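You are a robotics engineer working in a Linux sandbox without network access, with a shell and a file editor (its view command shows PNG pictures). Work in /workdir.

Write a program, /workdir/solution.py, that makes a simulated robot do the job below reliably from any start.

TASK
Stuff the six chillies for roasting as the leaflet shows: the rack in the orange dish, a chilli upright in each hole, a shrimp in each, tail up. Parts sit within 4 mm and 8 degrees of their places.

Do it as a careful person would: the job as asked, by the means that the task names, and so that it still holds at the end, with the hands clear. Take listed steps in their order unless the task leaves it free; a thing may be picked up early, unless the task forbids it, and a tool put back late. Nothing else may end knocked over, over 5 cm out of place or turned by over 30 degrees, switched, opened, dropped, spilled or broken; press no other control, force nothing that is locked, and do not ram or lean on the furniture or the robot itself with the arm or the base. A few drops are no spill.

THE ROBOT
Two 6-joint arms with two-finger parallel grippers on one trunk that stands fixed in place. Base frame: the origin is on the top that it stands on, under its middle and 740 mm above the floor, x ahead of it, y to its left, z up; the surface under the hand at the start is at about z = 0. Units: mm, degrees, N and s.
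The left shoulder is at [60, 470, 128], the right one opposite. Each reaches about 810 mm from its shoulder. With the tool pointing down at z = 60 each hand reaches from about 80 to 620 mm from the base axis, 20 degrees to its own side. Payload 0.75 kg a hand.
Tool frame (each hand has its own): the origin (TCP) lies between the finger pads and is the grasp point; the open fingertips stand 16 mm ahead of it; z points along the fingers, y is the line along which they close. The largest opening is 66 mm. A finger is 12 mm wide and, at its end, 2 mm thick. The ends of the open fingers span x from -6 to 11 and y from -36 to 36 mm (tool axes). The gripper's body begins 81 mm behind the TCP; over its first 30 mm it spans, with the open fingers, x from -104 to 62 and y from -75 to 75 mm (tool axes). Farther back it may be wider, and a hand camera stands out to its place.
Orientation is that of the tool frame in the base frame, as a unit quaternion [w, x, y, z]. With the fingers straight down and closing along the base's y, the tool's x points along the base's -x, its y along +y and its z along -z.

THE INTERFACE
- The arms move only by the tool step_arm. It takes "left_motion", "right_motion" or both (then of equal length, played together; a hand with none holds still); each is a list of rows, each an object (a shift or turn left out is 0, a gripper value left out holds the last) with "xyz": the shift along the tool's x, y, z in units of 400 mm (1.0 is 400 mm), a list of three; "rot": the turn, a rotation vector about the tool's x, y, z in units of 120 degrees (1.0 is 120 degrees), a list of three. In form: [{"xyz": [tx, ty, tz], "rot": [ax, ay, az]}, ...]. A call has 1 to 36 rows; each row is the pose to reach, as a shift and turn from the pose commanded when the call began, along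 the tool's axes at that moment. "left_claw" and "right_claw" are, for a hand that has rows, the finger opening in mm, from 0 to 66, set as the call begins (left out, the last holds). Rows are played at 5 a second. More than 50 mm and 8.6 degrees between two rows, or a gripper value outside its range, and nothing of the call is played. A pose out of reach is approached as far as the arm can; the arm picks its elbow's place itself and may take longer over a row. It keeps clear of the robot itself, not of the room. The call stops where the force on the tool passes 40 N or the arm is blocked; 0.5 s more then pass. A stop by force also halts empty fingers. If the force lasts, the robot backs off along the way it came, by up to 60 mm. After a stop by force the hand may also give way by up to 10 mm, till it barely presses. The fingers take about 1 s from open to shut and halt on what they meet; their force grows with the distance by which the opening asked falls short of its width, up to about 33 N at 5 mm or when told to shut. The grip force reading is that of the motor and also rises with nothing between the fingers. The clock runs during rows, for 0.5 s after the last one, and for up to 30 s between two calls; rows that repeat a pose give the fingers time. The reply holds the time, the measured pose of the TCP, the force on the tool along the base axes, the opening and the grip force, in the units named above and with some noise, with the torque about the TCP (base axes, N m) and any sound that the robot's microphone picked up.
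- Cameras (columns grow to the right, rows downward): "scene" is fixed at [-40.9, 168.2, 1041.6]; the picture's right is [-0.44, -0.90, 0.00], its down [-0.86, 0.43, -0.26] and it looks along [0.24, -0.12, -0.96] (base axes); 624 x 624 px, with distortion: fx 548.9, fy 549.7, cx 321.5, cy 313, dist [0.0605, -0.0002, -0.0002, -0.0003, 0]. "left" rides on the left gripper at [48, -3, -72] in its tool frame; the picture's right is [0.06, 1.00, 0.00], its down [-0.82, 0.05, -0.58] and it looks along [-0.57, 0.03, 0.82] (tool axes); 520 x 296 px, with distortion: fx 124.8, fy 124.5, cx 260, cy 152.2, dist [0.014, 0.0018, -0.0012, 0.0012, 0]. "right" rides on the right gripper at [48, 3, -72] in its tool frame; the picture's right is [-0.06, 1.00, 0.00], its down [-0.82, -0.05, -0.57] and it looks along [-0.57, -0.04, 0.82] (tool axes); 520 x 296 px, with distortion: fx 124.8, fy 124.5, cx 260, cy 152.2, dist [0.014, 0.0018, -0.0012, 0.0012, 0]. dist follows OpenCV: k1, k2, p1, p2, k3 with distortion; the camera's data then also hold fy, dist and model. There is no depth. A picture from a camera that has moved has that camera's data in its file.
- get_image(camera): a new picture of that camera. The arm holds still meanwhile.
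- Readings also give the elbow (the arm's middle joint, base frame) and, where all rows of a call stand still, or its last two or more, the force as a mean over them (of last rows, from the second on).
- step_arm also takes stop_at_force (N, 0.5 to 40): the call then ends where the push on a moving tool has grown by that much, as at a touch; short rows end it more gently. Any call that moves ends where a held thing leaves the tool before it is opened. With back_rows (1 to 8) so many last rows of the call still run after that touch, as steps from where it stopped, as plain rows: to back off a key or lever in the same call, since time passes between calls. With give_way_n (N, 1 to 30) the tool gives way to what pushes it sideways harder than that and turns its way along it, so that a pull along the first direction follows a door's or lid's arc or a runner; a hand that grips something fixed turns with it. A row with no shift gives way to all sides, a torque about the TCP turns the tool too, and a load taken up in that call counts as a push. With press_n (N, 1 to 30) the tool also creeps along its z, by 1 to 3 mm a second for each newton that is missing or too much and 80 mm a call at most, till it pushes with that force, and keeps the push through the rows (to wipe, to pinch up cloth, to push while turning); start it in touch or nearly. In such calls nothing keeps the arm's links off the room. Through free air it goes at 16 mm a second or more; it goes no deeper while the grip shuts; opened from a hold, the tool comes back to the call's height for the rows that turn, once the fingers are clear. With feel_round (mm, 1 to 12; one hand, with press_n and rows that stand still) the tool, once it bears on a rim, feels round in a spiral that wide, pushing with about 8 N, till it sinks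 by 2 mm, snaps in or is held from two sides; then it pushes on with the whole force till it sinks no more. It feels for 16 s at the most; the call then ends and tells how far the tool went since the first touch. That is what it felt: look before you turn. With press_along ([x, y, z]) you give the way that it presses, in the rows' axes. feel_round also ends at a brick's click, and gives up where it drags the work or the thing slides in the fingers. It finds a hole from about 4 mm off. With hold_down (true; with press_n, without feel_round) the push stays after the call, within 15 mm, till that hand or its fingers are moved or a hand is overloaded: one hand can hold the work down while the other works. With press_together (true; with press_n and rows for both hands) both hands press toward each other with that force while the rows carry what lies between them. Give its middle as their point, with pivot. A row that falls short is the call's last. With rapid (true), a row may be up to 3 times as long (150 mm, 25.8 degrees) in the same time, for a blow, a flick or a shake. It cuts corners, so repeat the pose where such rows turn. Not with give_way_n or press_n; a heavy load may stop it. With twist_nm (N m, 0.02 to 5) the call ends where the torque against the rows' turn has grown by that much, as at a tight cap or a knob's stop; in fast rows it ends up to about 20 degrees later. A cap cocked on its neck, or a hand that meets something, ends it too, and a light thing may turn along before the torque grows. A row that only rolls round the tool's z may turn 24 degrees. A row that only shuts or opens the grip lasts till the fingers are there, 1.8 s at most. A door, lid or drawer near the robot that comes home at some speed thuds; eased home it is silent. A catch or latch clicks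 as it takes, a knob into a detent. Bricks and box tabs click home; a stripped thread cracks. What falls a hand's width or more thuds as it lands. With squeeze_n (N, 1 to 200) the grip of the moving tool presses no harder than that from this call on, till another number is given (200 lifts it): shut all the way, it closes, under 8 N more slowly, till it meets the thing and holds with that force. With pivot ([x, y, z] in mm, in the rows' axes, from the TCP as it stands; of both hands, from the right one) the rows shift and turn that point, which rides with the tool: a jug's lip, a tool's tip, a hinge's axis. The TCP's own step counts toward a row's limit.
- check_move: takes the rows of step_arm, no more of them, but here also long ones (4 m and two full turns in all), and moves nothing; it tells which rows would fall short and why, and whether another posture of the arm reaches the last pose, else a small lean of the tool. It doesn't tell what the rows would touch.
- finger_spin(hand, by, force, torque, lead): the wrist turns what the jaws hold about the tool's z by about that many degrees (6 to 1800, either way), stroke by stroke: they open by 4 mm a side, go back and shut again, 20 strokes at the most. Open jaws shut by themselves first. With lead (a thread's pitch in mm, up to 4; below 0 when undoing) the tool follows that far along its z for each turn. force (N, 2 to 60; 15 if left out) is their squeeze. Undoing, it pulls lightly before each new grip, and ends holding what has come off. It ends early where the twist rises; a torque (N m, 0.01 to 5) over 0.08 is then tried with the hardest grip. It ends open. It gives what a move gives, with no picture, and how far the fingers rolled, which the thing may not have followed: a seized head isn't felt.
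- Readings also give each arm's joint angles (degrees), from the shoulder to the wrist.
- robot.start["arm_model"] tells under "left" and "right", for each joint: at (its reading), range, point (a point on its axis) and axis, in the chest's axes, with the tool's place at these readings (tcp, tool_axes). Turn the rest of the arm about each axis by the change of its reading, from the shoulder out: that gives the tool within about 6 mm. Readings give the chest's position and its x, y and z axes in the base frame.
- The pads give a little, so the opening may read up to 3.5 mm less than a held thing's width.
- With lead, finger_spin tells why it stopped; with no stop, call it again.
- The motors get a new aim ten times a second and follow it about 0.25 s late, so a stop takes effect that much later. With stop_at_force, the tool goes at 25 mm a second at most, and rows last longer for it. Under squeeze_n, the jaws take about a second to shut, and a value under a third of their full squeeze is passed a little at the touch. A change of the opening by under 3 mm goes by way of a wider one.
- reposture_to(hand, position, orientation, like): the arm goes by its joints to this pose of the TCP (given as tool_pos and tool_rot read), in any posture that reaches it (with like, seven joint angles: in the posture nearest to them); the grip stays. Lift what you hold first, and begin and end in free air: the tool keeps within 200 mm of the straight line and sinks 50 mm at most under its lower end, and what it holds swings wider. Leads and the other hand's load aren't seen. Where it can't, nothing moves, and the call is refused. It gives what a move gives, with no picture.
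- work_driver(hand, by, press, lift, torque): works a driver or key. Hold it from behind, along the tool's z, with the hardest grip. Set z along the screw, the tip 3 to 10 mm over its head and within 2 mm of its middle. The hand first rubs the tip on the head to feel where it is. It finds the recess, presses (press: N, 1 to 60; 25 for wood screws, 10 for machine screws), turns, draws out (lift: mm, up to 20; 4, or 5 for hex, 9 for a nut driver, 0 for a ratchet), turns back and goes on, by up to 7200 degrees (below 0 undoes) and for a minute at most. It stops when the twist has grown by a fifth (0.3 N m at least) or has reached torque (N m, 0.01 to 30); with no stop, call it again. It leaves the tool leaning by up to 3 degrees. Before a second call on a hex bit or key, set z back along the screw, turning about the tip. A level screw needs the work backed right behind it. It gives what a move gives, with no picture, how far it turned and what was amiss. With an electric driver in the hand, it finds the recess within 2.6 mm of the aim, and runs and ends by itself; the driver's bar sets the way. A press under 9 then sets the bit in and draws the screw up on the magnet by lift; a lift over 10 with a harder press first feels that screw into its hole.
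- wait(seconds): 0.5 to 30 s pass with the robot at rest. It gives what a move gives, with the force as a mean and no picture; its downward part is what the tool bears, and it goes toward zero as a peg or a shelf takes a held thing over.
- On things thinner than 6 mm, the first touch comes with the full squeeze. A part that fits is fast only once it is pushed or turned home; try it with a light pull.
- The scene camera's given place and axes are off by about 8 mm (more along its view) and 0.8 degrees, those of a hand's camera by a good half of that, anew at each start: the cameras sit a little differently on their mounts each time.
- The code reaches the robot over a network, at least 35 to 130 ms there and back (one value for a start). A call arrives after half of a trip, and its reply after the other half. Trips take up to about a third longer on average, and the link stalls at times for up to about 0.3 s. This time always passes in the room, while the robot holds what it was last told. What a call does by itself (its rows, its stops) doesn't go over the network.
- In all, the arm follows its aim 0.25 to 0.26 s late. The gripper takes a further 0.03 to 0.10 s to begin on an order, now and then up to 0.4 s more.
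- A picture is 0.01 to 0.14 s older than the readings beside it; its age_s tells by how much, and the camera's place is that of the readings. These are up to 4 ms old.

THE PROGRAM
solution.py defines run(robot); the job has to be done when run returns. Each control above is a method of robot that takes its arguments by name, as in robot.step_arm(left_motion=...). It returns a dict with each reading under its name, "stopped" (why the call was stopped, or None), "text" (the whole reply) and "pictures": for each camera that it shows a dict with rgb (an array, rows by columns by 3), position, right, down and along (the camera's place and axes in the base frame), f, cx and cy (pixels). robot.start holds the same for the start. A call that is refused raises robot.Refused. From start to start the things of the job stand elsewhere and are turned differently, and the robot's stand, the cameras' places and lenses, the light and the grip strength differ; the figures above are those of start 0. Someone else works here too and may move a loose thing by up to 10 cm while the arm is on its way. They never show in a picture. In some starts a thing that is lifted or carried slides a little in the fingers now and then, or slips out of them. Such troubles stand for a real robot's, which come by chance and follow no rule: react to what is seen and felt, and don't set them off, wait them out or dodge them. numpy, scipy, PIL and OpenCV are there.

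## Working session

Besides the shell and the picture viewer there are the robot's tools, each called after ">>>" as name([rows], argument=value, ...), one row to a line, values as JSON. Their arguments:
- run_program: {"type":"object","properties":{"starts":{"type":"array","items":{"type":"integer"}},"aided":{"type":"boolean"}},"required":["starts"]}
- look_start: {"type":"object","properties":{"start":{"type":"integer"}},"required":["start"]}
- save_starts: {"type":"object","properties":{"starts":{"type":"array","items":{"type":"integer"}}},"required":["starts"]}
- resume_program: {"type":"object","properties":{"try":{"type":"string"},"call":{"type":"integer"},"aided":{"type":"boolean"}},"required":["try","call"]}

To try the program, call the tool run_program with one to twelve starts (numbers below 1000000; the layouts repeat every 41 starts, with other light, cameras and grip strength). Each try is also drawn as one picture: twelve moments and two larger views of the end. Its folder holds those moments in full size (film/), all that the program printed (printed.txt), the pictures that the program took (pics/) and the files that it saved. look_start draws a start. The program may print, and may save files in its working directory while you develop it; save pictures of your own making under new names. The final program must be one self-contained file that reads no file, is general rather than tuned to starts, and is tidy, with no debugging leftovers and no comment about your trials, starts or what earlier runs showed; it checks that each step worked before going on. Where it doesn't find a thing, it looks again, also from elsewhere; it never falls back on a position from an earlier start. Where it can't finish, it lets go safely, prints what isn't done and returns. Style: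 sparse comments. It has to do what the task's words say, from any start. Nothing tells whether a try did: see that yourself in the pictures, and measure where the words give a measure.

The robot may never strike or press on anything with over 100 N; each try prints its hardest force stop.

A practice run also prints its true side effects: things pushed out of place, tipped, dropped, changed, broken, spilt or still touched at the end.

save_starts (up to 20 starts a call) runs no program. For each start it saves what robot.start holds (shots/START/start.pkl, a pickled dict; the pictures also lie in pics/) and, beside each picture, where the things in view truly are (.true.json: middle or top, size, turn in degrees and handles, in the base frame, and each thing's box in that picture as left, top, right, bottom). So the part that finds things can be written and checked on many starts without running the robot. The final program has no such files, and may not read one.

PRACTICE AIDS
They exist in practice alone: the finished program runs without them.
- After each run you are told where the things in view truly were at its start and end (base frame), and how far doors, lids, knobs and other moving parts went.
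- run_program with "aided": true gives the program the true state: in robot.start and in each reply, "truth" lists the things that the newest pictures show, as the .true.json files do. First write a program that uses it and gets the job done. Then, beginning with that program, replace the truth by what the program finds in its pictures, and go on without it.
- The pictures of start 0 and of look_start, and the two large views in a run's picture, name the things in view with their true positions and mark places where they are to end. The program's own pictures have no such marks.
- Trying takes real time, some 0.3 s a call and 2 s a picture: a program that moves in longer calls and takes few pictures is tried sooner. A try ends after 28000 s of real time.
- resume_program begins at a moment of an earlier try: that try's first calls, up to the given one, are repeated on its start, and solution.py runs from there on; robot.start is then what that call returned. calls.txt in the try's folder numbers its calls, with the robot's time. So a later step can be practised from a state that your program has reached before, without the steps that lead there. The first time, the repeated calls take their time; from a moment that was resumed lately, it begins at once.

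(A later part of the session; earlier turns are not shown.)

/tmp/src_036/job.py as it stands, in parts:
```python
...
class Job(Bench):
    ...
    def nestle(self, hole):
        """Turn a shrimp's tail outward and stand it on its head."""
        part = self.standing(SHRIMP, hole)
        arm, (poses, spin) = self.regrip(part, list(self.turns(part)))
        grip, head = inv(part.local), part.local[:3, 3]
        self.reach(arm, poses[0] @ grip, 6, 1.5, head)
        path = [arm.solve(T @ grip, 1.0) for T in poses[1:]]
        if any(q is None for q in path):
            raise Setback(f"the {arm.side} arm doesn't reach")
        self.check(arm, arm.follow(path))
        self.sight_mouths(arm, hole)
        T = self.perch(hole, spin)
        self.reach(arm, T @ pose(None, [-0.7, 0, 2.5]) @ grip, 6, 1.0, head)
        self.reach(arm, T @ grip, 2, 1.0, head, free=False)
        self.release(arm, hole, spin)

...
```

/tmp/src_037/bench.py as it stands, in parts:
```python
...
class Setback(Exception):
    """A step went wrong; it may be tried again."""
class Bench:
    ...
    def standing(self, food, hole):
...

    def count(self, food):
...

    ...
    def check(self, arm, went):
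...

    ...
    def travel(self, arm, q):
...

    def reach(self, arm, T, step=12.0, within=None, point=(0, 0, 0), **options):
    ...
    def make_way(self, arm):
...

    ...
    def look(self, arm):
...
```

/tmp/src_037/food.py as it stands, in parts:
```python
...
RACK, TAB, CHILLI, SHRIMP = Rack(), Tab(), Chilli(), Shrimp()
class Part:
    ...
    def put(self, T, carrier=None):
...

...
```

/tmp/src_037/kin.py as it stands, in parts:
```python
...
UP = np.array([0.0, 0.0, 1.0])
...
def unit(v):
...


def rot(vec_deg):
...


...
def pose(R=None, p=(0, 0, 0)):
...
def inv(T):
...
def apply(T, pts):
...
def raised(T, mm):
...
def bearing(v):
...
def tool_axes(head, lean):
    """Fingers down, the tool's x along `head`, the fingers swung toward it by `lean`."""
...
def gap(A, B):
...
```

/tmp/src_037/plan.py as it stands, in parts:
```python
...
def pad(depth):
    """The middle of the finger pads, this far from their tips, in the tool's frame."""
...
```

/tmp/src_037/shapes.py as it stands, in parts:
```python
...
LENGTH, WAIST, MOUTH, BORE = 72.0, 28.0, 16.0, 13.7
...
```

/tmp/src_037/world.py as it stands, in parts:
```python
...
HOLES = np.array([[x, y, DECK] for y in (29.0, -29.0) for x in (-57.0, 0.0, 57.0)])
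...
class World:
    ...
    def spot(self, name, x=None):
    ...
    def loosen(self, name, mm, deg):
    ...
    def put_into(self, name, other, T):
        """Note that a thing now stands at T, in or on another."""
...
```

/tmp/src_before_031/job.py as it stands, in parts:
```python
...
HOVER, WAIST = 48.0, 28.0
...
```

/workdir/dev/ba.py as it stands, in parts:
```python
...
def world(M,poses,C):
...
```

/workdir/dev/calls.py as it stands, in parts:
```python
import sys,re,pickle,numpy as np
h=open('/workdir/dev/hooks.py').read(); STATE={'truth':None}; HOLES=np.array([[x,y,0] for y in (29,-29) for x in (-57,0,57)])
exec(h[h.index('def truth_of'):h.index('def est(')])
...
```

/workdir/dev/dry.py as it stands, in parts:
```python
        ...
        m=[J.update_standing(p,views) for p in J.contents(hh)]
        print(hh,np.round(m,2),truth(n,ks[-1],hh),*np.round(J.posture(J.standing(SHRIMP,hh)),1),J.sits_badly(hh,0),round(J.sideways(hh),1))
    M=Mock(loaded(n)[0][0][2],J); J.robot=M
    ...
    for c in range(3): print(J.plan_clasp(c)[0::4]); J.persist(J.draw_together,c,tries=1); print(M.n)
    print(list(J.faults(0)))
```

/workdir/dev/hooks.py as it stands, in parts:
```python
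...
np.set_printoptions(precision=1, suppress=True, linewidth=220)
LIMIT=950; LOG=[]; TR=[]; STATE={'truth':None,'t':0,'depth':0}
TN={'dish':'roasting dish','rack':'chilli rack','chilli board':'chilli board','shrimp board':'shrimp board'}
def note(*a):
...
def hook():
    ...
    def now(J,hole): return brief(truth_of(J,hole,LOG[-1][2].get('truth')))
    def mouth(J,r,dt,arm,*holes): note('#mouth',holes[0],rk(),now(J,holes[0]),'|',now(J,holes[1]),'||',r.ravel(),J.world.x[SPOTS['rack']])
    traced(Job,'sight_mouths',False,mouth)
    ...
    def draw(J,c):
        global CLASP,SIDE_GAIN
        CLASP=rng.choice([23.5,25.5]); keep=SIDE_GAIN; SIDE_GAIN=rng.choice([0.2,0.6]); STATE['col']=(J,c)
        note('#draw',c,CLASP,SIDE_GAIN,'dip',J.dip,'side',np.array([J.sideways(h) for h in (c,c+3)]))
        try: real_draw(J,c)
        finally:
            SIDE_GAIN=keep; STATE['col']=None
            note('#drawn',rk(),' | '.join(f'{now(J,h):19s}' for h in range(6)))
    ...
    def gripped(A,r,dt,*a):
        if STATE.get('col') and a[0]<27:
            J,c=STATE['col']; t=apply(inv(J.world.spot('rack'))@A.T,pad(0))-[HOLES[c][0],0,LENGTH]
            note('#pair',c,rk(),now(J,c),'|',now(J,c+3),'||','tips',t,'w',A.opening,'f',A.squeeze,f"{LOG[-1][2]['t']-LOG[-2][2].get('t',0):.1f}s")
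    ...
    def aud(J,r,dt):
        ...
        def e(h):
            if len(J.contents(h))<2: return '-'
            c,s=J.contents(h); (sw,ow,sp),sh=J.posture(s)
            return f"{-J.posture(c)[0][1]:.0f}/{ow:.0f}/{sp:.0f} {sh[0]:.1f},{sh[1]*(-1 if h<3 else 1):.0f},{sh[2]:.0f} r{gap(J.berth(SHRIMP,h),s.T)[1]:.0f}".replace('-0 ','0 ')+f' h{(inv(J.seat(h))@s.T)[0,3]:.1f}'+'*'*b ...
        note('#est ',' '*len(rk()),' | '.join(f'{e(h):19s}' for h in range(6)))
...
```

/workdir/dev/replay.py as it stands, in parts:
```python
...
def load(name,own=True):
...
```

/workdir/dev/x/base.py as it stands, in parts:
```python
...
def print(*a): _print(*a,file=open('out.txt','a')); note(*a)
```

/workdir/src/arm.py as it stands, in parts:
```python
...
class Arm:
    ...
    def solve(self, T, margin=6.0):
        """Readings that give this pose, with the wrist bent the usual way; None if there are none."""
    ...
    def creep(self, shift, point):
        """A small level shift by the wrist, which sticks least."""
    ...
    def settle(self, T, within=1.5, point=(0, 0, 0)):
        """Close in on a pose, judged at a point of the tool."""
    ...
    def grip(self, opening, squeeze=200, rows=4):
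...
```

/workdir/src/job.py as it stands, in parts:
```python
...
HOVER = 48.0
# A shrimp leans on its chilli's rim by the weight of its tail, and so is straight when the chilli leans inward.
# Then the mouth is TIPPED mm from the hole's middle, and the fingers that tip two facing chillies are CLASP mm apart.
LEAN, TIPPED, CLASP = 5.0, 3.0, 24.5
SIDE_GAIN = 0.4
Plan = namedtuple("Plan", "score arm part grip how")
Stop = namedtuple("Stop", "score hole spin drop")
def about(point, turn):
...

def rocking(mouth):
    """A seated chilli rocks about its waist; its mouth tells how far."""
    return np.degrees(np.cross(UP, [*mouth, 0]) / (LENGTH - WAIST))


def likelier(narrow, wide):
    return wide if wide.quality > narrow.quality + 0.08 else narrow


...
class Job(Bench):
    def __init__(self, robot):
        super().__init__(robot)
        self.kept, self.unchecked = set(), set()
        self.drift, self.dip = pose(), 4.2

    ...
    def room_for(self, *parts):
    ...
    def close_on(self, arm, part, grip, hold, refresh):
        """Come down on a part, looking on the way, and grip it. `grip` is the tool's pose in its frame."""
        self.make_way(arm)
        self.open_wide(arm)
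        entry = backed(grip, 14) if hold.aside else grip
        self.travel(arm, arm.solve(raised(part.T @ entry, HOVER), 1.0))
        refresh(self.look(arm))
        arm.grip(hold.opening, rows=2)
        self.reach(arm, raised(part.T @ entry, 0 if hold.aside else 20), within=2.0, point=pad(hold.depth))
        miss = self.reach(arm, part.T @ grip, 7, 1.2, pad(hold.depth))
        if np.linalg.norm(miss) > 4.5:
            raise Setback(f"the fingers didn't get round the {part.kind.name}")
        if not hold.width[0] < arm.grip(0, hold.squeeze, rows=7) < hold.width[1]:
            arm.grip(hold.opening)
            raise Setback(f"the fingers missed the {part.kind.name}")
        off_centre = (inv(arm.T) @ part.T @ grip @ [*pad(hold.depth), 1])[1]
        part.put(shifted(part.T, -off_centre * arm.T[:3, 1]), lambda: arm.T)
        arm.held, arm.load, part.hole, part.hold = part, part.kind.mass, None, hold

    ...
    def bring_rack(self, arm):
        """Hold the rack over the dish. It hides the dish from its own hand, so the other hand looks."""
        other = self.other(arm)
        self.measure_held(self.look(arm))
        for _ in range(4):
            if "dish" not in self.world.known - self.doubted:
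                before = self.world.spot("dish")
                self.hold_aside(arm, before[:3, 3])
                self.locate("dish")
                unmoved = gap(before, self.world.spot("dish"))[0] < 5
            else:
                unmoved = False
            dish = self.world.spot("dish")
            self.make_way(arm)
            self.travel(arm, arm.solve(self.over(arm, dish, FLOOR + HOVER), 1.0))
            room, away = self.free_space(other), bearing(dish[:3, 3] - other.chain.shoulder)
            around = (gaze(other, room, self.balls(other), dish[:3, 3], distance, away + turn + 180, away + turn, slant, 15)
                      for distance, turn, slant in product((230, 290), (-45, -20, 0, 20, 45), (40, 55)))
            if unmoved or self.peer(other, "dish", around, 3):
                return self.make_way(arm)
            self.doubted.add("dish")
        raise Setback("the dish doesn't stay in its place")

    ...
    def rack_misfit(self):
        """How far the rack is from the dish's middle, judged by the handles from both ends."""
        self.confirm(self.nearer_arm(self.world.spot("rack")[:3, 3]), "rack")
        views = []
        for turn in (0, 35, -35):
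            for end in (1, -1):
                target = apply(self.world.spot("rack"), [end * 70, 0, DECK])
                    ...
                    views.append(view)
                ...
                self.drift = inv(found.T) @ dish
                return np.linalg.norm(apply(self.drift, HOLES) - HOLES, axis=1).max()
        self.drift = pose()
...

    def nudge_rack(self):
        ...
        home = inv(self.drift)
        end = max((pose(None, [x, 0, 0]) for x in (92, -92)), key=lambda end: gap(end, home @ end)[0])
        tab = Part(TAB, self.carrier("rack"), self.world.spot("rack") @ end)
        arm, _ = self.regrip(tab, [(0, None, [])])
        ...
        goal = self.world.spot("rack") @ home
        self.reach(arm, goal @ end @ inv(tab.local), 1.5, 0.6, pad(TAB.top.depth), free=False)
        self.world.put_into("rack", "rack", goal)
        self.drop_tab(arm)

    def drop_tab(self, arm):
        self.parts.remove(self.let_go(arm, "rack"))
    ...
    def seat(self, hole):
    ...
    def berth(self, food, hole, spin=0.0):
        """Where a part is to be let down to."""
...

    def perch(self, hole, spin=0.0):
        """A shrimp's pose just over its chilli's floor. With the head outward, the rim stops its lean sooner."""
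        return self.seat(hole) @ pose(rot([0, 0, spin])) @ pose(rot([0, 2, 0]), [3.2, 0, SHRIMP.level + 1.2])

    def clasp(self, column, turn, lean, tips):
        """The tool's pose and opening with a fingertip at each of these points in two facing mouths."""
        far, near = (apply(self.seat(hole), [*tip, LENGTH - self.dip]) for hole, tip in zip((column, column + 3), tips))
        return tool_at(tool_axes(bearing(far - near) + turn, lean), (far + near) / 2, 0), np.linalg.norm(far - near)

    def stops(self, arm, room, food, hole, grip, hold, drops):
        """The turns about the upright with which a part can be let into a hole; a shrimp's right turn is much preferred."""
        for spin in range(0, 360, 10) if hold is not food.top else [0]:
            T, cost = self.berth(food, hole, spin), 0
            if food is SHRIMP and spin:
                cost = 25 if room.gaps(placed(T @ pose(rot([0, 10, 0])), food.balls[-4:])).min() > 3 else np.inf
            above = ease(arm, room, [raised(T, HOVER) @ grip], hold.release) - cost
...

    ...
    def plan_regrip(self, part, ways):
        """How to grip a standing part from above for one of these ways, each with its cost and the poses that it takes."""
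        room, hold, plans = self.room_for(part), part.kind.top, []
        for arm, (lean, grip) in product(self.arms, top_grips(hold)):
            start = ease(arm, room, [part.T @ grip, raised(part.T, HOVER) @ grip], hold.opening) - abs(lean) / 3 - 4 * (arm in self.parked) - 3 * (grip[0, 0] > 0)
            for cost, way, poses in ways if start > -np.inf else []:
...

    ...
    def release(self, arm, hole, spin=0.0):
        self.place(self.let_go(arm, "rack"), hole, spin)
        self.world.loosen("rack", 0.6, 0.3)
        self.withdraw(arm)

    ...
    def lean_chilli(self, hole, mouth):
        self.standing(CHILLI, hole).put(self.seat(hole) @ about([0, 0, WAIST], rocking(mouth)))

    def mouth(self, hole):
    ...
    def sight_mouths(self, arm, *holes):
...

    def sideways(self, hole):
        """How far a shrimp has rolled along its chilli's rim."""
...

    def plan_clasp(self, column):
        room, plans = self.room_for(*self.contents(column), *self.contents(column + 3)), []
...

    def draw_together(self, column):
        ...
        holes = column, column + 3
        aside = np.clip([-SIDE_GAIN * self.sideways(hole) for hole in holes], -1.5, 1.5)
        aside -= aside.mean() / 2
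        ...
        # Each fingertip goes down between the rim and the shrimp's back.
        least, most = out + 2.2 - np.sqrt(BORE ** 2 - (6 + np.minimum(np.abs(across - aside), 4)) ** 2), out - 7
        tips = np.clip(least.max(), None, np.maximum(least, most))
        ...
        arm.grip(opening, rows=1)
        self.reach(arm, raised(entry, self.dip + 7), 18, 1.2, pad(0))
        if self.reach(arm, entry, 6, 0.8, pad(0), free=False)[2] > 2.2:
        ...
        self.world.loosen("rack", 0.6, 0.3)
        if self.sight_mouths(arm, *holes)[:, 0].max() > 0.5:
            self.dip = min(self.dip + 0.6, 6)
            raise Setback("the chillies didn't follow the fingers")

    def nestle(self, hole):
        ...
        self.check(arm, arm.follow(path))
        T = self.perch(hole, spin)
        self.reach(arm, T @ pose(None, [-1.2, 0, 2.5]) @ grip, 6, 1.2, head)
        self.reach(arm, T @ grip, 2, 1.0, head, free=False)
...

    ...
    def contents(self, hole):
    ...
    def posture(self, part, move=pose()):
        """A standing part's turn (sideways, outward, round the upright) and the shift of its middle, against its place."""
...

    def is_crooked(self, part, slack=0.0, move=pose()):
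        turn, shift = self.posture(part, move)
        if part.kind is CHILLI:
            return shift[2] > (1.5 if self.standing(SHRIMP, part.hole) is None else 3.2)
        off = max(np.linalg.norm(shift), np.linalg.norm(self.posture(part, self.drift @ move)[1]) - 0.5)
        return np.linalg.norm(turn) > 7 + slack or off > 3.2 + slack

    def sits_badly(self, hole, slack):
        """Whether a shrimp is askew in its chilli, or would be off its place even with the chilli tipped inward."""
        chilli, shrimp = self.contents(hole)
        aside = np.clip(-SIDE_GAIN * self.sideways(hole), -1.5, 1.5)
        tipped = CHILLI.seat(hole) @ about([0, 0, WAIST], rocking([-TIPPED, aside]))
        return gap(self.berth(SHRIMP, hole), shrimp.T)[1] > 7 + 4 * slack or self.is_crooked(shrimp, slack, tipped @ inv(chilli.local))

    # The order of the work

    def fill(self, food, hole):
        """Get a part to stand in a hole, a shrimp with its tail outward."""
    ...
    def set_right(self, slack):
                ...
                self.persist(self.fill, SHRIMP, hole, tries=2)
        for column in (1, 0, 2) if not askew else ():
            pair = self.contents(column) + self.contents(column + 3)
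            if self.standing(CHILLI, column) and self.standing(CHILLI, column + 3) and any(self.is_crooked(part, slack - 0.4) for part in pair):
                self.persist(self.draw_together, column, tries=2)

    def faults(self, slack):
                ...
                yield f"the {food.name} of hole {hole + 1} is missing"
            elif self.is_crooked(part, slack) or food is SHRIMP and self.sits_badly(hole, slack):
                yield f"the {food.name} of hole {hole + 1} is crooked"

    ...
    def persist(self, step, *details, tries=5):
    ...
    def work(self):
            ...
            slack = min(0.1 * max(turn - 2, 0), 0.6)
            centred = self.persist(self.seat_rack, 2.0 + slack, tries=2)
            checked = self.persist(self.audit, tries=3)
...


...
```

```bash
cd /workdir; python3 - <<'EOF'
import pickle,glob
for d in ['runs/036_start46','runs/038_start62']:
    L=pickle.load(open(d+'/log.pkl','rb')); n=0; last=None
    for k,(name,a,r) in enumerate(L):
        if name=='step_arm' and 't' in r:
            if a.get('squeeze_n') in (3,8) and last and 'left_claw' in a and n<7:
                n+=1; print(k,a['squeeze_n'],len(a['left_motion']),round(last['left_opening'],1),'->',round(a['left_claw'],1),r['left_opening'],r['left_finger_force'],round(r['t']-last['t'],2))
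            last=r
EOF
for s in 58 59 60 61 62; do echo == $s; grep -h '#rel\|#misfit\| nudge_rack' runs/038_start$s/trace.txt | sed 's/  */ /g' | awk '/#rel/{if($6!=""&&NF>5)printf "%s:%s %s; ",$4,$6,$7} /#misfit/{printf "[M%s %s] ",$4,$5} /nudge/{printf "N "} END{print ""}' | cut -c1-1500; done
```

```text
637 3 3 42.6 -> 21.4 26.8 3.0 6.0
648 3 3 42.7 -> 21.4 27.1 3.3 6.0
662 3 3 45.0 -> 21.4 26.9 3.9 6.0
756 3 3 41.8 -> 21.4 27.1 4.6 5.9
767 3 3 43.0 -> 21.4 25.1 3.3 5.9
780 3 3 44.0 -> 21.4 25.1 2.7 3.2
845 3 3 41.7 -> 21.4 26.8 2.6 5.9
527 8 1 43.9 -> 25.5 26.7 2.1 2.0
538 8 1 44.5 -> 23.5 26.8 5.9 2.1
548 8 1 40.6 -> 25.5 27.5 2.3 1.6
599 8 1 41.6 -> 25.5 27.3 1.7 1.6
607 8 1 41.2 -> 25.5 26.9 6.1 1.6
617 8 1 42.6 -> 23.5 27.5 5.9 3.4
705 8 1 45.1 -> 23.5 25.8 7.6 1.8
== 58
[M1.19 R1,1,0] 2:C t3; 1:C t3; 0:C t5; 5:C t5; 4:C t5; 3:C t2; [M1.76 R1,-1,0] N [M0.75 R0,1,0] 0:3/19/7 -3.4,-7,3; 1:3/15/0 0.5,-6,2; 2:0/13/-8 0.3,-3,3; 3:4/14/145 -40.4,7,-1; 3:2/4/1 6.1,-1,-1; 4:5/11/149 -39.2,10,-3; 4:1/4/2 5.2,0,-1; 5:6/17/126 -37.1,14,-1; 5:1/7/-8 5.9,-3,-2; [M1.76 R1,0,1] 0:2/6/-8 4.9,4,-2; 5:1/7/3 5.2,2,-2; 2:3/5/-1 5.2,-0,-2; 1:2/7/1 6.1,-0,-2; [M2.29 R2,0,0] N [M2.26 R-1,1,-1] N [M2.11 R1,0,0] 0:2/6/-1 6.1,-0,-2; [M1.76 R1,0,0] [M2.39 R2,1,0] N [M1.43 R1,1,0] 2:0/2/-1 3.2,1,-1; [M1.62 R1,1,1] [M2.01 R1,1,0] 2:0/4/0 6.1,1,-1; [M1.86 R1,1,0] 5:1/5/2 5.2,2,-1; 1:0/4/-1 5.2,-0,-1; [M2.04 R1,1,0] [M2.13 R2,1,0] [M2.07 R1,1,1] 2:1/3/-1 5.2,1,-1; 1:3/6/-1 6.2,-0,-2; 
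== 59
[M1.49 R0,-1,0] 2:C t0; 1:C t2; 0:C t2; 5:C t0; 4:C t0; 3:C t2; [M2.35 R1,-1,0] N [M4.05 R-3,0,-2] N [M2.98 R1,-2,1] N [M3.10 R-2,-2,-1] N [M3.46 R1,-2,1] N [M2.58 R0,-3,0] N [M2.72 R0,-3,0] N [M1.62 R0,-1,0] N [M0.32 R0,0,0] 0:2/12/4 3.7,-6,-1; 1:3/17/6 0.5,-8,1; 2:4/15/-1 1.5,-8,0; 3:2/12/128 -35.0,12,0; 3:3/7/1 6.1,0,-2; 5:0/9/120 -25.3,16,3; 4:4/13/3 5.5,-3,-3; 5:2/14/116 -19.6,20,2; 5:3/8/1 6.2,-0,-2; [M0.77 R0,0,0] 0:1/4/0 4.3,0,-1; 2:2/4/1 5.2,1,-1; 1:4/11/-15 5.4,2,-2; 4:1/7/0 6.2,-0,-2; [M2.71 R2,-2,0] N [M2.60 R1,-1,0] N [M0.64 R0,1,0] 2:6/13/-7 6.5,4,-4; 1:3/7/1 5.2,-0,-2; [M1.63 R1,1,0] 0:5/11/1 6.2,-1,-3; 2:6/14/-8 6.6,5,-4; 3:3/11/0 6.2,-1,-3; [M1.56 R1,1,0] 2:6/14/1 6.2,1,-4; 
== 60
[M1.75 R0,1,-1] 2:C t2; 1:C t5; 0:C t4; 5:C t1; 4:C t0; 3:C t0; [M2.83 R-1,1,-1] N [M3.68 R2,1,1] N [M3.24 R-2,0,-1] N [M0.29 R0,0,0] 0:0/10/5 2.7,-6,0; 1:1/15/1 1.6,-6,1; 2:2/12/0 2.6,-6,0; 3:2/12/119 -33.5,14,1; 3:6/12/-1 7.2,0,-4; 4:4/12/132 -37.2,12,-1; 4:2/6/1 5.3,-0,-2; 5:4/18/2 -2.4,7,3; [M0.41 R0,0,0] 0:3/8/1 6.2,-1,-2; 5:3/8/5 4.7,6,-1; 2:2/5/1 5.2,-0,-2; 3:5/12/0 7.3,-1,-4; 1:4/14/-13 6.0,5,-4; [M1.71 R2,0,-1] 0:4/9/-2 5.6,1,-3; 1:5/14/-8 6.6,2,-4; [M2.47 R2,-1,-1] N [M0.51 R0,0,0] 5:3/7/3 6.1,2,-2; 3:7/16/-1 7.2,0,-5; 1:4/10/-7 6.7,3,-3; [M0.65 R0,1,0] 3:6/14/-1 7.3,-1,-5; [M0.93 R0,1,0] [M2.68 R-2,1,0] N [M0.83 R-1,1,0] [M3.90 R-3,2,0] N [M3.99 R2,1,2] N [M5.23 R-4,0,-1] N [M2.26 R1,1,1] 
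== 61
[M1.00 R0,0,-1] 2:C t4; 1:C t4; 0:C t3; 5:C t2; 4:C t2; 3:C t5; [M0.98 R0,0,-1] 0:3/18/3 -0.4,-7,1; 1:3/17/-1 -3.3,-6,3; 2:0/11/-5 2.9,-3,1; 3:6/15/113 -34.1,16,-1; 3:1/9/0 6.1,-0,-2; 4:4/14/129 -36.7,11,0; 4:3/7/2 6.1,1,-2; 5:1/13/100 -15.3,19,2; 5:2/7/1 6.1,1,-2; [M1.03 R0,0,-1] 0:1/4/0 5.2,0,-1; 2:2/10/1 5.1,0,-3; 1:6/13/0 7.1,0,-4; [M1.15 R1,0,-1] [M2.30 R1,0,-2] N [M0.54 R-1,0,0] 5:1/7/0 6.1,-1,-2; 2:3/7/0 6.1,0,-2; 3:4/11/1 6.0,1,-3; 1:4/7/-1 7.2,2,-2; [M2.41 R-2,1,0] N [M1.12 R0,-1,0] [M2.64 R0,-3,0] N [M2.97 R-1,-3,-1] N [M0.49 R-1,0,0] 0:1/4/-1 6.1,1,-1; 5:3/10/-1 7.2,-2,-3; 2:3/5/0 6.1,0,-2; 4:3/10/-1 6.2,-1,-3; [M2.50 R-1,2,-1] N [M2.06 R0,1,-1] 
== 62
[M0.95 R0,-1,0] 2:C t4; 1:C t0; 0:C t4; 5:C t0; 4:C t2; 3:C t3; [M0.82 R-1,0,0] 0:4/11/6 -1.3,-10,1; 1:0/13/-3 1.9,-5,1; 2:0/7/5 4.9,-3,-2; 3:4/15/141 -39.3,9,-1; 3:3/6/2 6.0,-0,-2; 4:4/13/117 -32.6,18,-2; 4:2/6/0 6.1,-1,-2; 5:0/12/125 -23.4,13,4; 5:1/9/0 5.1,-1,-2; [M1.54 R-1,0,0] 5:1/5/3 5.0,-0,-1; 2:0/3/1 4.0,-1,-1; 1:2/5/0 6.0,-1,-2; [M0.97 R-1,0,0] [M0.71 R-1,0,0] 5:1/3/1 4.0,1,-1; [M0.85 R-1,0,0] [M1.02 R-1,1,0] 5:0/6/1 5.0,-0,-1; 2:1/5/-1 4.0,0,-1; 4:3/10/-1 7.1,-3,-3; [M1.11 R0,1,0] [M0.54 R0,1,0] 3:0/7/0 5.0,-0,-2; [M0.77 R0,1,0] [M0.48 R0,1,0] 2:1/5/-1 5.0,0,-1; 1:1/5/0 6.0,-1,-2; [M1.01 R0,1,0] [M1.03 R0,1,0] 3:0/6/1 6.0,1,-2; [M1.33 R-1,2,0] 
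```

```bash
cd /workdir; for s in 50 53 55 57; do echo == $s; grep -h '#rel\|#tip\|#aud' runs/037_start$s/trace.txt | awk '/#aud/{f=1} f' | sed 's/  */ /g; s/ X//' | awk '/#tip/{t=$0; sub(/.*\|\| /,"",t); n++} /#rel/{printf "%s:%s %s %s%d; ",$4,$6,$7,t,n; n=0} /#aud/{printf "\n"} END{print ""}' | cut -c1-260; done
```

```text
== 50

0:3/1/2 1.2,-0,0 [-4.5 0.5]2; 5:3/1/2 2.1,2,0 [-3.2 -0.3]2; 2:0/7/1 6.1,-0,-2 [-3. 0.3]2; 3:4/3/1 2.1,0,0 [-3.1 1.3]2; 1:1/8/4 6.1,-1,-2 [-3. -0.1]3; 4:0/10/-1 6.3,-1,-3 [-3.1 -0.2]2; 
0:3/3/0 1.2,0,1 [-5. 0.8]2; 5:0/8/-0 6.2,-1,-2 [-2.8 -0.4]2; 1:5/2/-3 1.2,2,0 [-3. -0.4]1; 4:1/10/-0 5.2,-1,-3 [-3. 0.]1; 
5:3/4/1 4.0,2,-1 [-2.9 -0.1]1; 2:2/0/0 3.2,2,0 [-4.1 0.1]2; 3:2/7/2 3.1,-1,-2 [-3.1 0.8]1; 4:0/9/-1 5.2,-1,-3 [-3.3 0. ]1; 
2:4/4/0 -0.9,-0,1 [-2.9 0.4]2; 3:5/0/-0 1.1,-1,0 [-3.3 0.1]1; 1:4/5/-2 2.4,3,-1 [-3.9 -0.4]1; 4:1/10/1 6.1,2,-3 [-3.1 0.2]1; 
0:0/3/1 4.2,-1,-1 [-3.8 -0.2]1; 5:3/2/-0 3.2,-1,0 [-2.8 -0.1]2; 2:1/7/0 6.3,2,-2 [-3.3 -0.3]3; 3:3/11/0 7.2,-0,-3 [-2.8 -0.1]3; 1:3/9/0 4.2,0,-2 [-4.3 -0.6]2; 4:0/8/0 6.1,1,-2 [-4.7 0.9]1; 
== 53

0:3/0/1 2.0,0,0 [-3.4 0.3]2; 5:3/2/-1 3.1,-1,0 [-4.4 0.4]3; 2:1/8/12 3.8,-6,-2 [-3.1 1.5]2; 3:2/0/0 2.0,-0,0 [-3.5 0.6]2; 1:4/3/2 2.0,0,0 [-3.7 0.8]2; 4:1/10/2 5.0,-0,-3 [-2.8 -0.6]1; 
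0:4/4/0 1.0,-1,1 [-4.7 -0.1]3; 5:3/5/-1 3.9,4,0 [-4.8 1.1]2; 2:1/3/1 5.0,-1,-1 [-2.8 1.1]3; 3:4/3/2 2.0,0,0 [-4.4 0.2]2; 1:0/5/0 6.1,0,-1 [-1.8 -0.2]3; 4:5/2/0 1.1,-0,0 [-3.3 0.3]2; 
5:5/7/-1 1.9,4,0 [-4.4 0.8]2; 3:1/5/0 6.0,1,-1 [-3.5 0.3]3; 1:0/5/0 6.0,-1,-1 [-3.5 0.3]2; 
5:1/5/1 5.0,2,-1 [-2.4 0.8]3; 1:3/3/-1 0.0,-0,1 [-4.3 0.2]3; 4:0/7/0 6.1,-1,-2 [-3.1 -0.1]1; 

== 55

0:1/4/0 5.2,1,-1 [-4. 2.2]2; 5:3/2/2 2.0,2,0 [-3.6 -1.6]2; 2:0/7/1 4.1,1,-2 [-3.2 -1.4]2; 3:1/7/0 5.1,-1,-2 [-3.9 -0. ]2; 1:0/6/1 5.1,0,-2 [-3.8 1.4]2; 4:0/7/0 6.1,-1,-2 [-2.8 -0.4]2; 
5:4/8/4 2.3,-2,-1 [-2.9 -1.5]1; 2:3/2/0 0.1,-0,1 [-3.8 -0.3]2; 3:5/6/2 2.4,-4,-1 [-2.9 -0.2]1; 1:4/5/-2 2.2,1,-1 [-3.4 0.3]2; 4:6/2/1 0.2,-1,0 [-3.4 -0.8]1; 
0:4/4/0 -1.0,-2,1 [-3.8 0.6]2; 5:4/2/2 1.0,2,0 [-3.1 -0.6]1; 2:0/8/-1 6.1,0,-2 [-4. 0.4]3; 3:2/9/0 6.2,-1,-3 [-3. 0.4]2; 
0:4/1/-1 2.1,0,0 [-4.3 -0.5]2; 5:2/10/-2 6.0,1,-3 [-3.9 1.2]1; 2:1/8/0 6.1,1,-2 [-4.8 -0.3]2; 3:6/8/0 0.9,3,0 [-3.4 1. ]1; 1:3/2/-3 3.1,1,0 [-4. -0.6]2; 4:2/13/2 5.1,-1,-4 [-3. 0.2]1; 
0:0/4/0 6.0,-1,-1 [-4.4 -0.2]2; 5:5/3/5 1.1,1,0 [-3.7 0.1]1; 
== 57

0:0/3/1 5.0,-1,-1 [-3.8 -0.3]2; 5:3/3/1 3.0,1,0 [-4.3 0. ]2; 2:0/8/1 5.1,0,-2 [-3.3 0.6]3; 3:3/5/0 3.9,3,-1 [-3.5 1. ]3; 1:3/5/6 6.0,-2,-2 [-1.2 2. ]3; 4:2/5/0 4.0,1,-1 [-3.6 0.1]2; 
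0:0/5/0 5.3,0,-1 [-3.6 -1. ]1; 5:6/6/-1 -4.9,1,2 [-4.9 -0.5]1; 2:3/2/1 3.2,1,0 [-3. 0.1]3; 3:4/3/0 2.3,-2,0 [-4.5 0.9]2; 1:0/6/0 6.2,0,-2 [-3.7 0.5]2; 4:6/1/1 0.2,0,0 [-4.2 -0.9]1; 
0:3/3/0 0.3,1,1 [-2.8 -0.1]1; 5:2/5/1 3.2,1,-1 [-2.9 -2.2]1; 2:0/7/0 6.2,1,-2 [-3.5 0.1]1; 1:1/8/-5 5.4,2,-2 [-4.3 0.8]2; 
0:2/1/1 3.1,-2,0 [-3. -0.5]1; 5:5/1/2 1.1,1,0 [-3.2 -0.1]1; 2:0/5/0 5.1,-0,-1 [-5.1 0. ]3; 3:6/2/0 0.2,-0,0 [-3.7 0.4]1; 1:3/4/-2 3.2,-0,-1 [-3.6 0.6]2; 4:0/5/4 5.2,0,-1 [-3.7 -0.2]2; 
```

```bash
cd /workdir; cp -r src /tmp/src_038; grep -n "def top_grips" -A10 src/plan.py; grep -n "def loosen" -A8 src/world.py; grep -n "def absorb" -A48 src/world.py; grep -n "def put_into" -A14 src/world.py
```

```text
22:def top_grips(hold):
23-    """Leans and poses of the tool, in a standing part's frame."""
24-    return [(lean, tool_at(tool_axes(head, lean), hold.frame[:3, 3], hold.depth)) for head in (0, 180) for lean in hold.leans]
25-
26-
27-def backed(T, mm):
28-    return shifted(T, -mm * T[:3, 2])
29-
30-
31-def clearance(arm, room, q, balls):
32-    return room.gaps(arm_balls(arm, q, balls)).min()
82:    def loosen(self, name, mm, deg):
83-        self.P[SPOTS[name], SPOTS[name]] += np.diag([mm, mm, deg]) ** 2
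84-
85-    def camera(self, view, x):
86-        C, own = view.arm.camera(view.q, x[ARMS[view.arm.side]])
87-        J = np.zeros((6, len(x)))
88-        J[:, ARMS[view.arm.side]], J[:, JITTER] = own, np.eye(6)
89-        return C @ twist(x[JITTER]), J
90-
187:    def absorb(self, view, cover):
188-        """Learn from a picture. Gives the things that it shows where they were thought, and those that it misses there."""
189-        def attempt(x, P):
190-            x, P, tally = self.match(view, names, x, P, cover)
191-            return x, P, tally, {name: (met.sum() + 2) / (len(met) + 4) for name, (_, met) in tally.items()}
192-
193-        names, missed = sorted(self.known), set()
194-        while True:
195-            x, P, tally, share = attempt(*self.prior())
196-            if share.get("rack", 1) < 0.72:
197-                start, loose = self.prior()
198-                loose[SPOTS["rack"], SPOTS["rack"]] += np.diag([3, 3, 2.0]) ** 2
199-                nudged = attempt(start, loose)
200-                if nudged[3].get("rack", 0) > max(share["rack"] + 0.12, 0.65):
201-                    x, P, tally, share = nudged
202-            worst = min(share, key=share.get, default=None)
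203-            if worst is None or share[worst] > 0.5:
204-                break
205-            names.remove(worst)
206-            if len(tally[worst][1]) > 40:
207-                missed.add(worst)
208-        if tally:
209-            own = ARMS[view.arm.side]
210-            P[own, own] += np.diag(np.r_[ERROR_SPREAD[:15] * 0.01, np.zeros(6)] ** 2)
211-            self.keep(x, P)
212-        view.C = self.camera(view, x)[0]
213-        return {name for name, (edges, met) in tally.items() if sides_met(edges, met, 3) >= 2}, missed
214-
215-    def admit(self, view, name, guesses, cover):
216-        """Try these places for a thing and keep the one whose edges the picture bears out best."""
217-        spot, best = SPOTS[name], None
218-        for guess in guesses:
219-            x, P = self.prior()
220-            x[spot], P[spot], P[:, spot] = guess, 0, 0
221-            C, J = self.camera(view, x)
222-            pts, _, normal = view.trace(EDGES[name], inv(C) @ self.spot(name, x))
223-            rows = view.slopes(pts, normal) @ self.relative(name, C, J, x)
224-            link = np.eye(len(x))
225-            link[spot] = -np.linalg.lstsq(rows[:, spot], rows, rcond=None)[0]
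226-            link[spot, spot] = 0
227-            P = link @ P @ link.T
228-            P[spot, spot] += np.diag([5, 5, 3.0]) ** 2
229-            x, P, tally = self.match(view, [name], x, P, cover)
230-            if tally:
231-                edges, met = tally[name]
232-                merit = met.sum() * met.mean()
233-                if met.sum() >= 28 and met.mean() > 0.68 and sides_met(edges, met, 5) >= 3 and (best is None or merit > best[0]):
234-                    best = (merit, x, P)
235-        if best is not None:
241:    def put_into(self, name, other, T):
242-        """Note that a thing now stands at T, in or on another."""
243-        link = np.eye(len(self.x))
244-        link[SPOTS[name]] = link[SPOTS[other]]
245-        self.P = link @ self.P @ link.T
246-        self.x[SPOTS[name]], self.stance[name] = split(T)
247-        self.known.add(name)
```

```bash
cd /workdir; cat > /tmp/ed.py <<'EOF'
p='/workdir/src/job.py'; s=open(p).read()
def cut(a,z,b):
    global s
    i=s.index(a); j=s.index(z,i); s=s[:i]+b+s[j:]
def rep(a,b):
    global s
    assert s.count(a)==1,(a,s.count(a)); s=s.replace(a,b)
cut('# A shrimp leans on its','Plan = namedtuple','''# A shrimp leans on its chilli's rim by the weight of its tail, and so is straight when the chilli leans inward.
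# Fingers CLASP mm apart in two facing chillies leave each mouth about TIPPED mm inward of its hole's middle.
LEAN, TIPPED, CLASP = 5.0, 1.5, 27.4
PLAY = 1.0  # a loaded chilli rests against the outer side of its hole
''')
cut('def rocking(','def likelier','''def rocking(mouth, play):
    """A seated chilli rocks about its waist; its mouth tells how far."""
    return pose(None, [play, 0, 0]) @ about([0, 0, WAIST], np.degrees(np.cross(UP, [mouth[0] - play, mouth[1], 0]) / (LENGTH - WAIST)))


def astray(move):
    """How far this move of the rack takes its holes."""
    return np.linalg.norm(apply(move, HOLES) - HOLES, axis=1).max()


''')
rep("return np.linalg.norm(apply(self.drift, HOLES) - HOLES, axis=1).max()","return astray(self.drift)")
cut("        end = max((pose(None, [x, 0, 0])","        tab = Part","""        end = max((pose(rot([0, 0, turn])) @ pose(None, [92, 0, 0]) for turn in (0, 180)), key=lambda end: gap(end, home @ end)[0])
""")
cut("        self.reach(arm, goal @ end @ inv(tab.local)","        self.drop_tab(arm)\n\n    def drop_tab","""        for _ in range(4):
            self.world.loosen("rack", 1.5, 1.0)
            self.look(arm)
            now = self.world.spot("rack")
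            if astray(inv(now) @ goal) < 0.8:
                break
            self.reach(arm, goal @ inv(now) @ arm.T, 1.5, 0.6, pad(TAB.top.depth), free=False)
            self.world.put_into("rack", "rack", goal)
""")
rep("""        room, hold, plans = self.room_for(part), part.kind.top, []
""","""        room, hold, plans = self.room_for(part), part.kind.top, []
        outboard = 25 if part.kind is TAB else -3  # the worth of having the camera on the outer side
""")
rep("- 3 * (grip[0, 0] > 0)","+ outboard * (grip[0, 0] > 0)")
cut('    def perch(','    def stops(','''    def perch(self, hole, spin=0.0):
        """A shrimp's pose just over its chilli's floor and short of the rim. With the head outward, the rim stops its lean sooner."""
        if spin:
            return raised(self.berth(SHRIMP, hole, spin), 1.2)
        out, across = self.mouth(hole)
        head = np.array([2.8, across / 2, SHRIMP.level + 1.2])
        return self.seat(hole) @ pose(rot(np.degrees(np.cross(UP, unit([out + 3.7, across, LENGTH] - head)))), head)

    def clasp(self, column, turn, lean, tips):
        """The tool's pose and opening with a fingertip at each of these points in two facing mouths."""
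        far, near = (apply(self.seat(hole), [*tip, LENGTH - self.dip]) for hole, tip in zip((column, column + 3), tips))
        axes = tool_axes(bearing(far - near) + turn, lean)
        return pose(axes, (far + near) / 2 - axes @ TIPS), np.linalg.norm(far - near)

''')
rep("PLAY = 1.0 ","TIPS = np.array([3.0, 0, 16])  # the middle of the fingers' ends, in the tool's frame\nPLAY = 1.0 ")
rep("""        self.standing(CHILLI, hole).put(self.seat(hole) @ about([0, 0, WAIST], rocking(mouth)))""",
"""        self.standing(CHILLI, hole).put(self.seat(hole) @ rocking(mouth, PLAY * (len(self.contents(hole)) == 2)))""")
cut('    def sideways(','    def plan_clasp(','''    def wanted_mouth(self, hole):
        """Where a chilli's mouth should be: inward, and away from the side to which its shrimp has rolled."""
        shrimp = self.standing(SHRIMP, hole)
        rolled = 0.0 if shrimp is None else self.posture(shrimp)[1][1] - self.mouth(hole)[1]
        return np.array([-TIPPED, np.clip(-0.4 * rolled, -1.5, 1.5)])

''')
cut("        aside = np.clip([-SIDE_GAIN","        self.make_way(arm)\n        self.travel(arm, arm.solve(raised(self.clasp","""        wanted = np.array([self.wanted_mouth(hole) for hole in holes])
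        aside = wanted[:, 1] - wanted[:, 1].mean() / 2
""")
rep("out + 2.2 - np.sqrt","out + 2.6 - np.sqrt")
cut("        self.reach(arm, raised(entry, self.dip + 7)","        self.world.loosen(\"rack\", 0.6, 0.3)\n        if self.sight","""        self.reach(arm, raised(entry, self.dip + 7), 18, 1.2, TIPS)
        if self.reach(arm, entry, 6, 1.0, TIPS, free=False)[2] > 2.2:
            raise Setback("the fingers didn't get into the chillies")
        if np.ptp(tips) > 1.5:
            arm.grip(opening - 5, 8, rows=1)
            self.check(arm, arm.settle(self.clasp(column, *how, np.c_[[tips.max()] * 2, aside])[0], 1.0, TIPS))
        arm.grip(CLASP + 3.4, 8, rows=1)
        for _ in range(2):
            far, near = np.maximum(self.sight_mouths(arm, *holes), [-2.6, -np.inf]) - wanted
            shift = self.seat(column)[:3, :2] @ np.clip((near - far) / 2, -2, 2)
            if np.linalg.norm(shift) < 0.7:
                break
            self.check(arm, arm.creep(shift, TIPS))
        arm.grip(CLASP, 2, rows=1)
        self.reach(arm, raised(arm.T, HOVER - 2), 12, lead=2, squeeze_n=8, **{arm.side + "_claw": arm.opening + 4})
""")
rep("""self.sight_mouths(arm, *holes)[:, 0].max() > 0.5:
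            self.dip = min(self.dip + 0.6, 6)
""","""self.sight_mouths(arm, *holes)[:, 0].max() > 1.0:
""")
rep("""        arm.grip(CLASP + 3.4, 8, rows=1)
        for _ in range(2):
            far, near = np.maximum(self.sight_mouths(arm, *holes), [-2.6, -np.inf]) - wanted
""","""        arm.grip(CLASP + 3.4, 8, rows=1)
        for _ in range(2):
            mouths = self.sight_mouths(arm, *holes)
            if mouths[:, 0].sum() > 1:
                self.dip = min(self.dip + 0.6, 6)
                break
            far, near = np.maximum(mouths, [-2.6, -np.inf]) - wanted
""")
rep("""        T = self.perch(hole, spin)
        self.reach(arm, T @ pose(None, [-1.2, 0, 2.5])""","""        self.sight_mouths(arm, hole)
        T = self.perch(hole, spin)
        self.reach(arm, T @ pose(None, [-1.2, 0, 2.5])""")
cut('    def is_crooked(','    # The order of the work','''    def is_crooked(self, part, slack=0.0, move=pose()):
        turn, shift = self.posture(part, move)
        if part.kind is CHILLI:
            return shift[2] > (1.5 if self.standing(SHRIMP, part.hole) is None else 3.2)
        return np.linalg.norm(turn) > 6.2 + slack or abs(shift[1]) > 3 + slack

    def is_off(self, shrimp, slack=0.0, move=pose()):
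        return np.linalg.norm(self.posture(shrimp, move)[1]) > 3.2 + slack

    def sits_badly(self, hole, slack):
        """Whether a shrimp is askew in its chilli, or would be off its place even with the chilli tipped inward."""
        chilli, shrimp = self.contents(hole)
        tipping = CHILLI.seat(hole) @ rocking(self.wanted_mouth(hole), PLAY) @ inv(chilli.local)
        askew = gap(self.berth(SHRIMP, hole), shrimp.T)[1] > 7.5 + 2 * slack
        return askew or all(self.is_crooked(shrimp, slack, move) or self.is_off(shrimp, slack + 0.3, move) for move in (pose(), tipping))

''')
rep("any(self.is_crooked(part, slack - 0.4) for part in pair)","any(self.is_crooked(part, slack) or part.kind is SHRIMP and self.is_off(part, slack) for part in pair)")
rep("for column in (1, 0, 2) if not askew else ():","self.nestles = self.nestles + 1 if askew else 0\n        for column in (1, 0, 2) if self.nestles % 3 == 0 else ():")
rep("self.drift, self.dip = pose(), 4.2","self.drift, self.dip, self.nestles = pose(), 4.2, 0")
rep("food is SHRIMP and self.sits_badly(hole, slack):","food is SHRIMP and (self.sits_badly(hole, slack) or self.is_off(part, slack)):")
rep("self.persist(self.seat_rack, 2.0 + slack, tries=2)","self.persist(self.seat_rack, 2.4 + slack if turn else 1.6, tries=2)")
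open(p,'w').write(s)
p='/workdir/dev/hooks.py'; s=open(p).read()
rep("global CLASP,SIDE_GAIN","global CLASP")
rep("CLASP=rng.choice([23.5,25.5]); keep=SIDE_GAIN; SIDE_GAIN=rng.choice([0.2,0.6]);","CLASP=rng.choice([26.6,28.0]);")
rep("CLASP,SIDE_GAIN,'dip',J.dip,'side',np.array([J.sideways(h) for h in (c,c+3)]))","CLASP,'dip',J.dip,'side',np.array([J.wanted_mouth(h)[1] for h in (c,c+3)]))")
rep("SIDE_GAIN=keep; ","")
rep("a[0]<27","a[0]<29")
rep("+'*'*bool(J.is_crooked(s))","+'*'*bool(J.is_crooked(s))+'o'*bool(J.is_off(s))")
rep("inv(J.world.spot('rack'))@A.T,pad(0))","inv(J.world.spot('rack'))@A.T,TIPS)")
rep("    def mouth(J,r,dt,arm,*holes): note(","    def mouth(J,r,dt,arm,*holes): len(holes)==2 and note(")
rep("LIMIT=950","LIMIT=1150")
open(p,'w').write(s)
EOF
python3 /tmp/ed.py && dev/build.sh dev/hooks.py; sed -i 's/,round(J.sideways(hh),1))/)/; s/print(list(J.faults(0)))/print(list(J.faults(0))); J.drift=flat_pose(2,1,1); J.see_rack=lambda v:0; TAB.top.width=(10,46); J.nudge_rack(); print(M.n)/' dev/dry.py; export OMP_NUM_THREADS=1; python3 dev/dry.py 037_53 | tail -12
```

```text
35
(np.float64(-3.7618131591813615), (90, 0))
Setback: the chillies didn't follow the fingers.
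42
(np.float64(-0.6164806376728625), (90, 0))
Setback: the chillies didn't follow the fingers.
52
(np.float64(-9.910188664715013), (-90, 0))
Setback: the chillies didn't follow the fingers.
59
['the shrimp of hole 1 is crooked', 'the shrimp of hole 4 is crooked']
68
```

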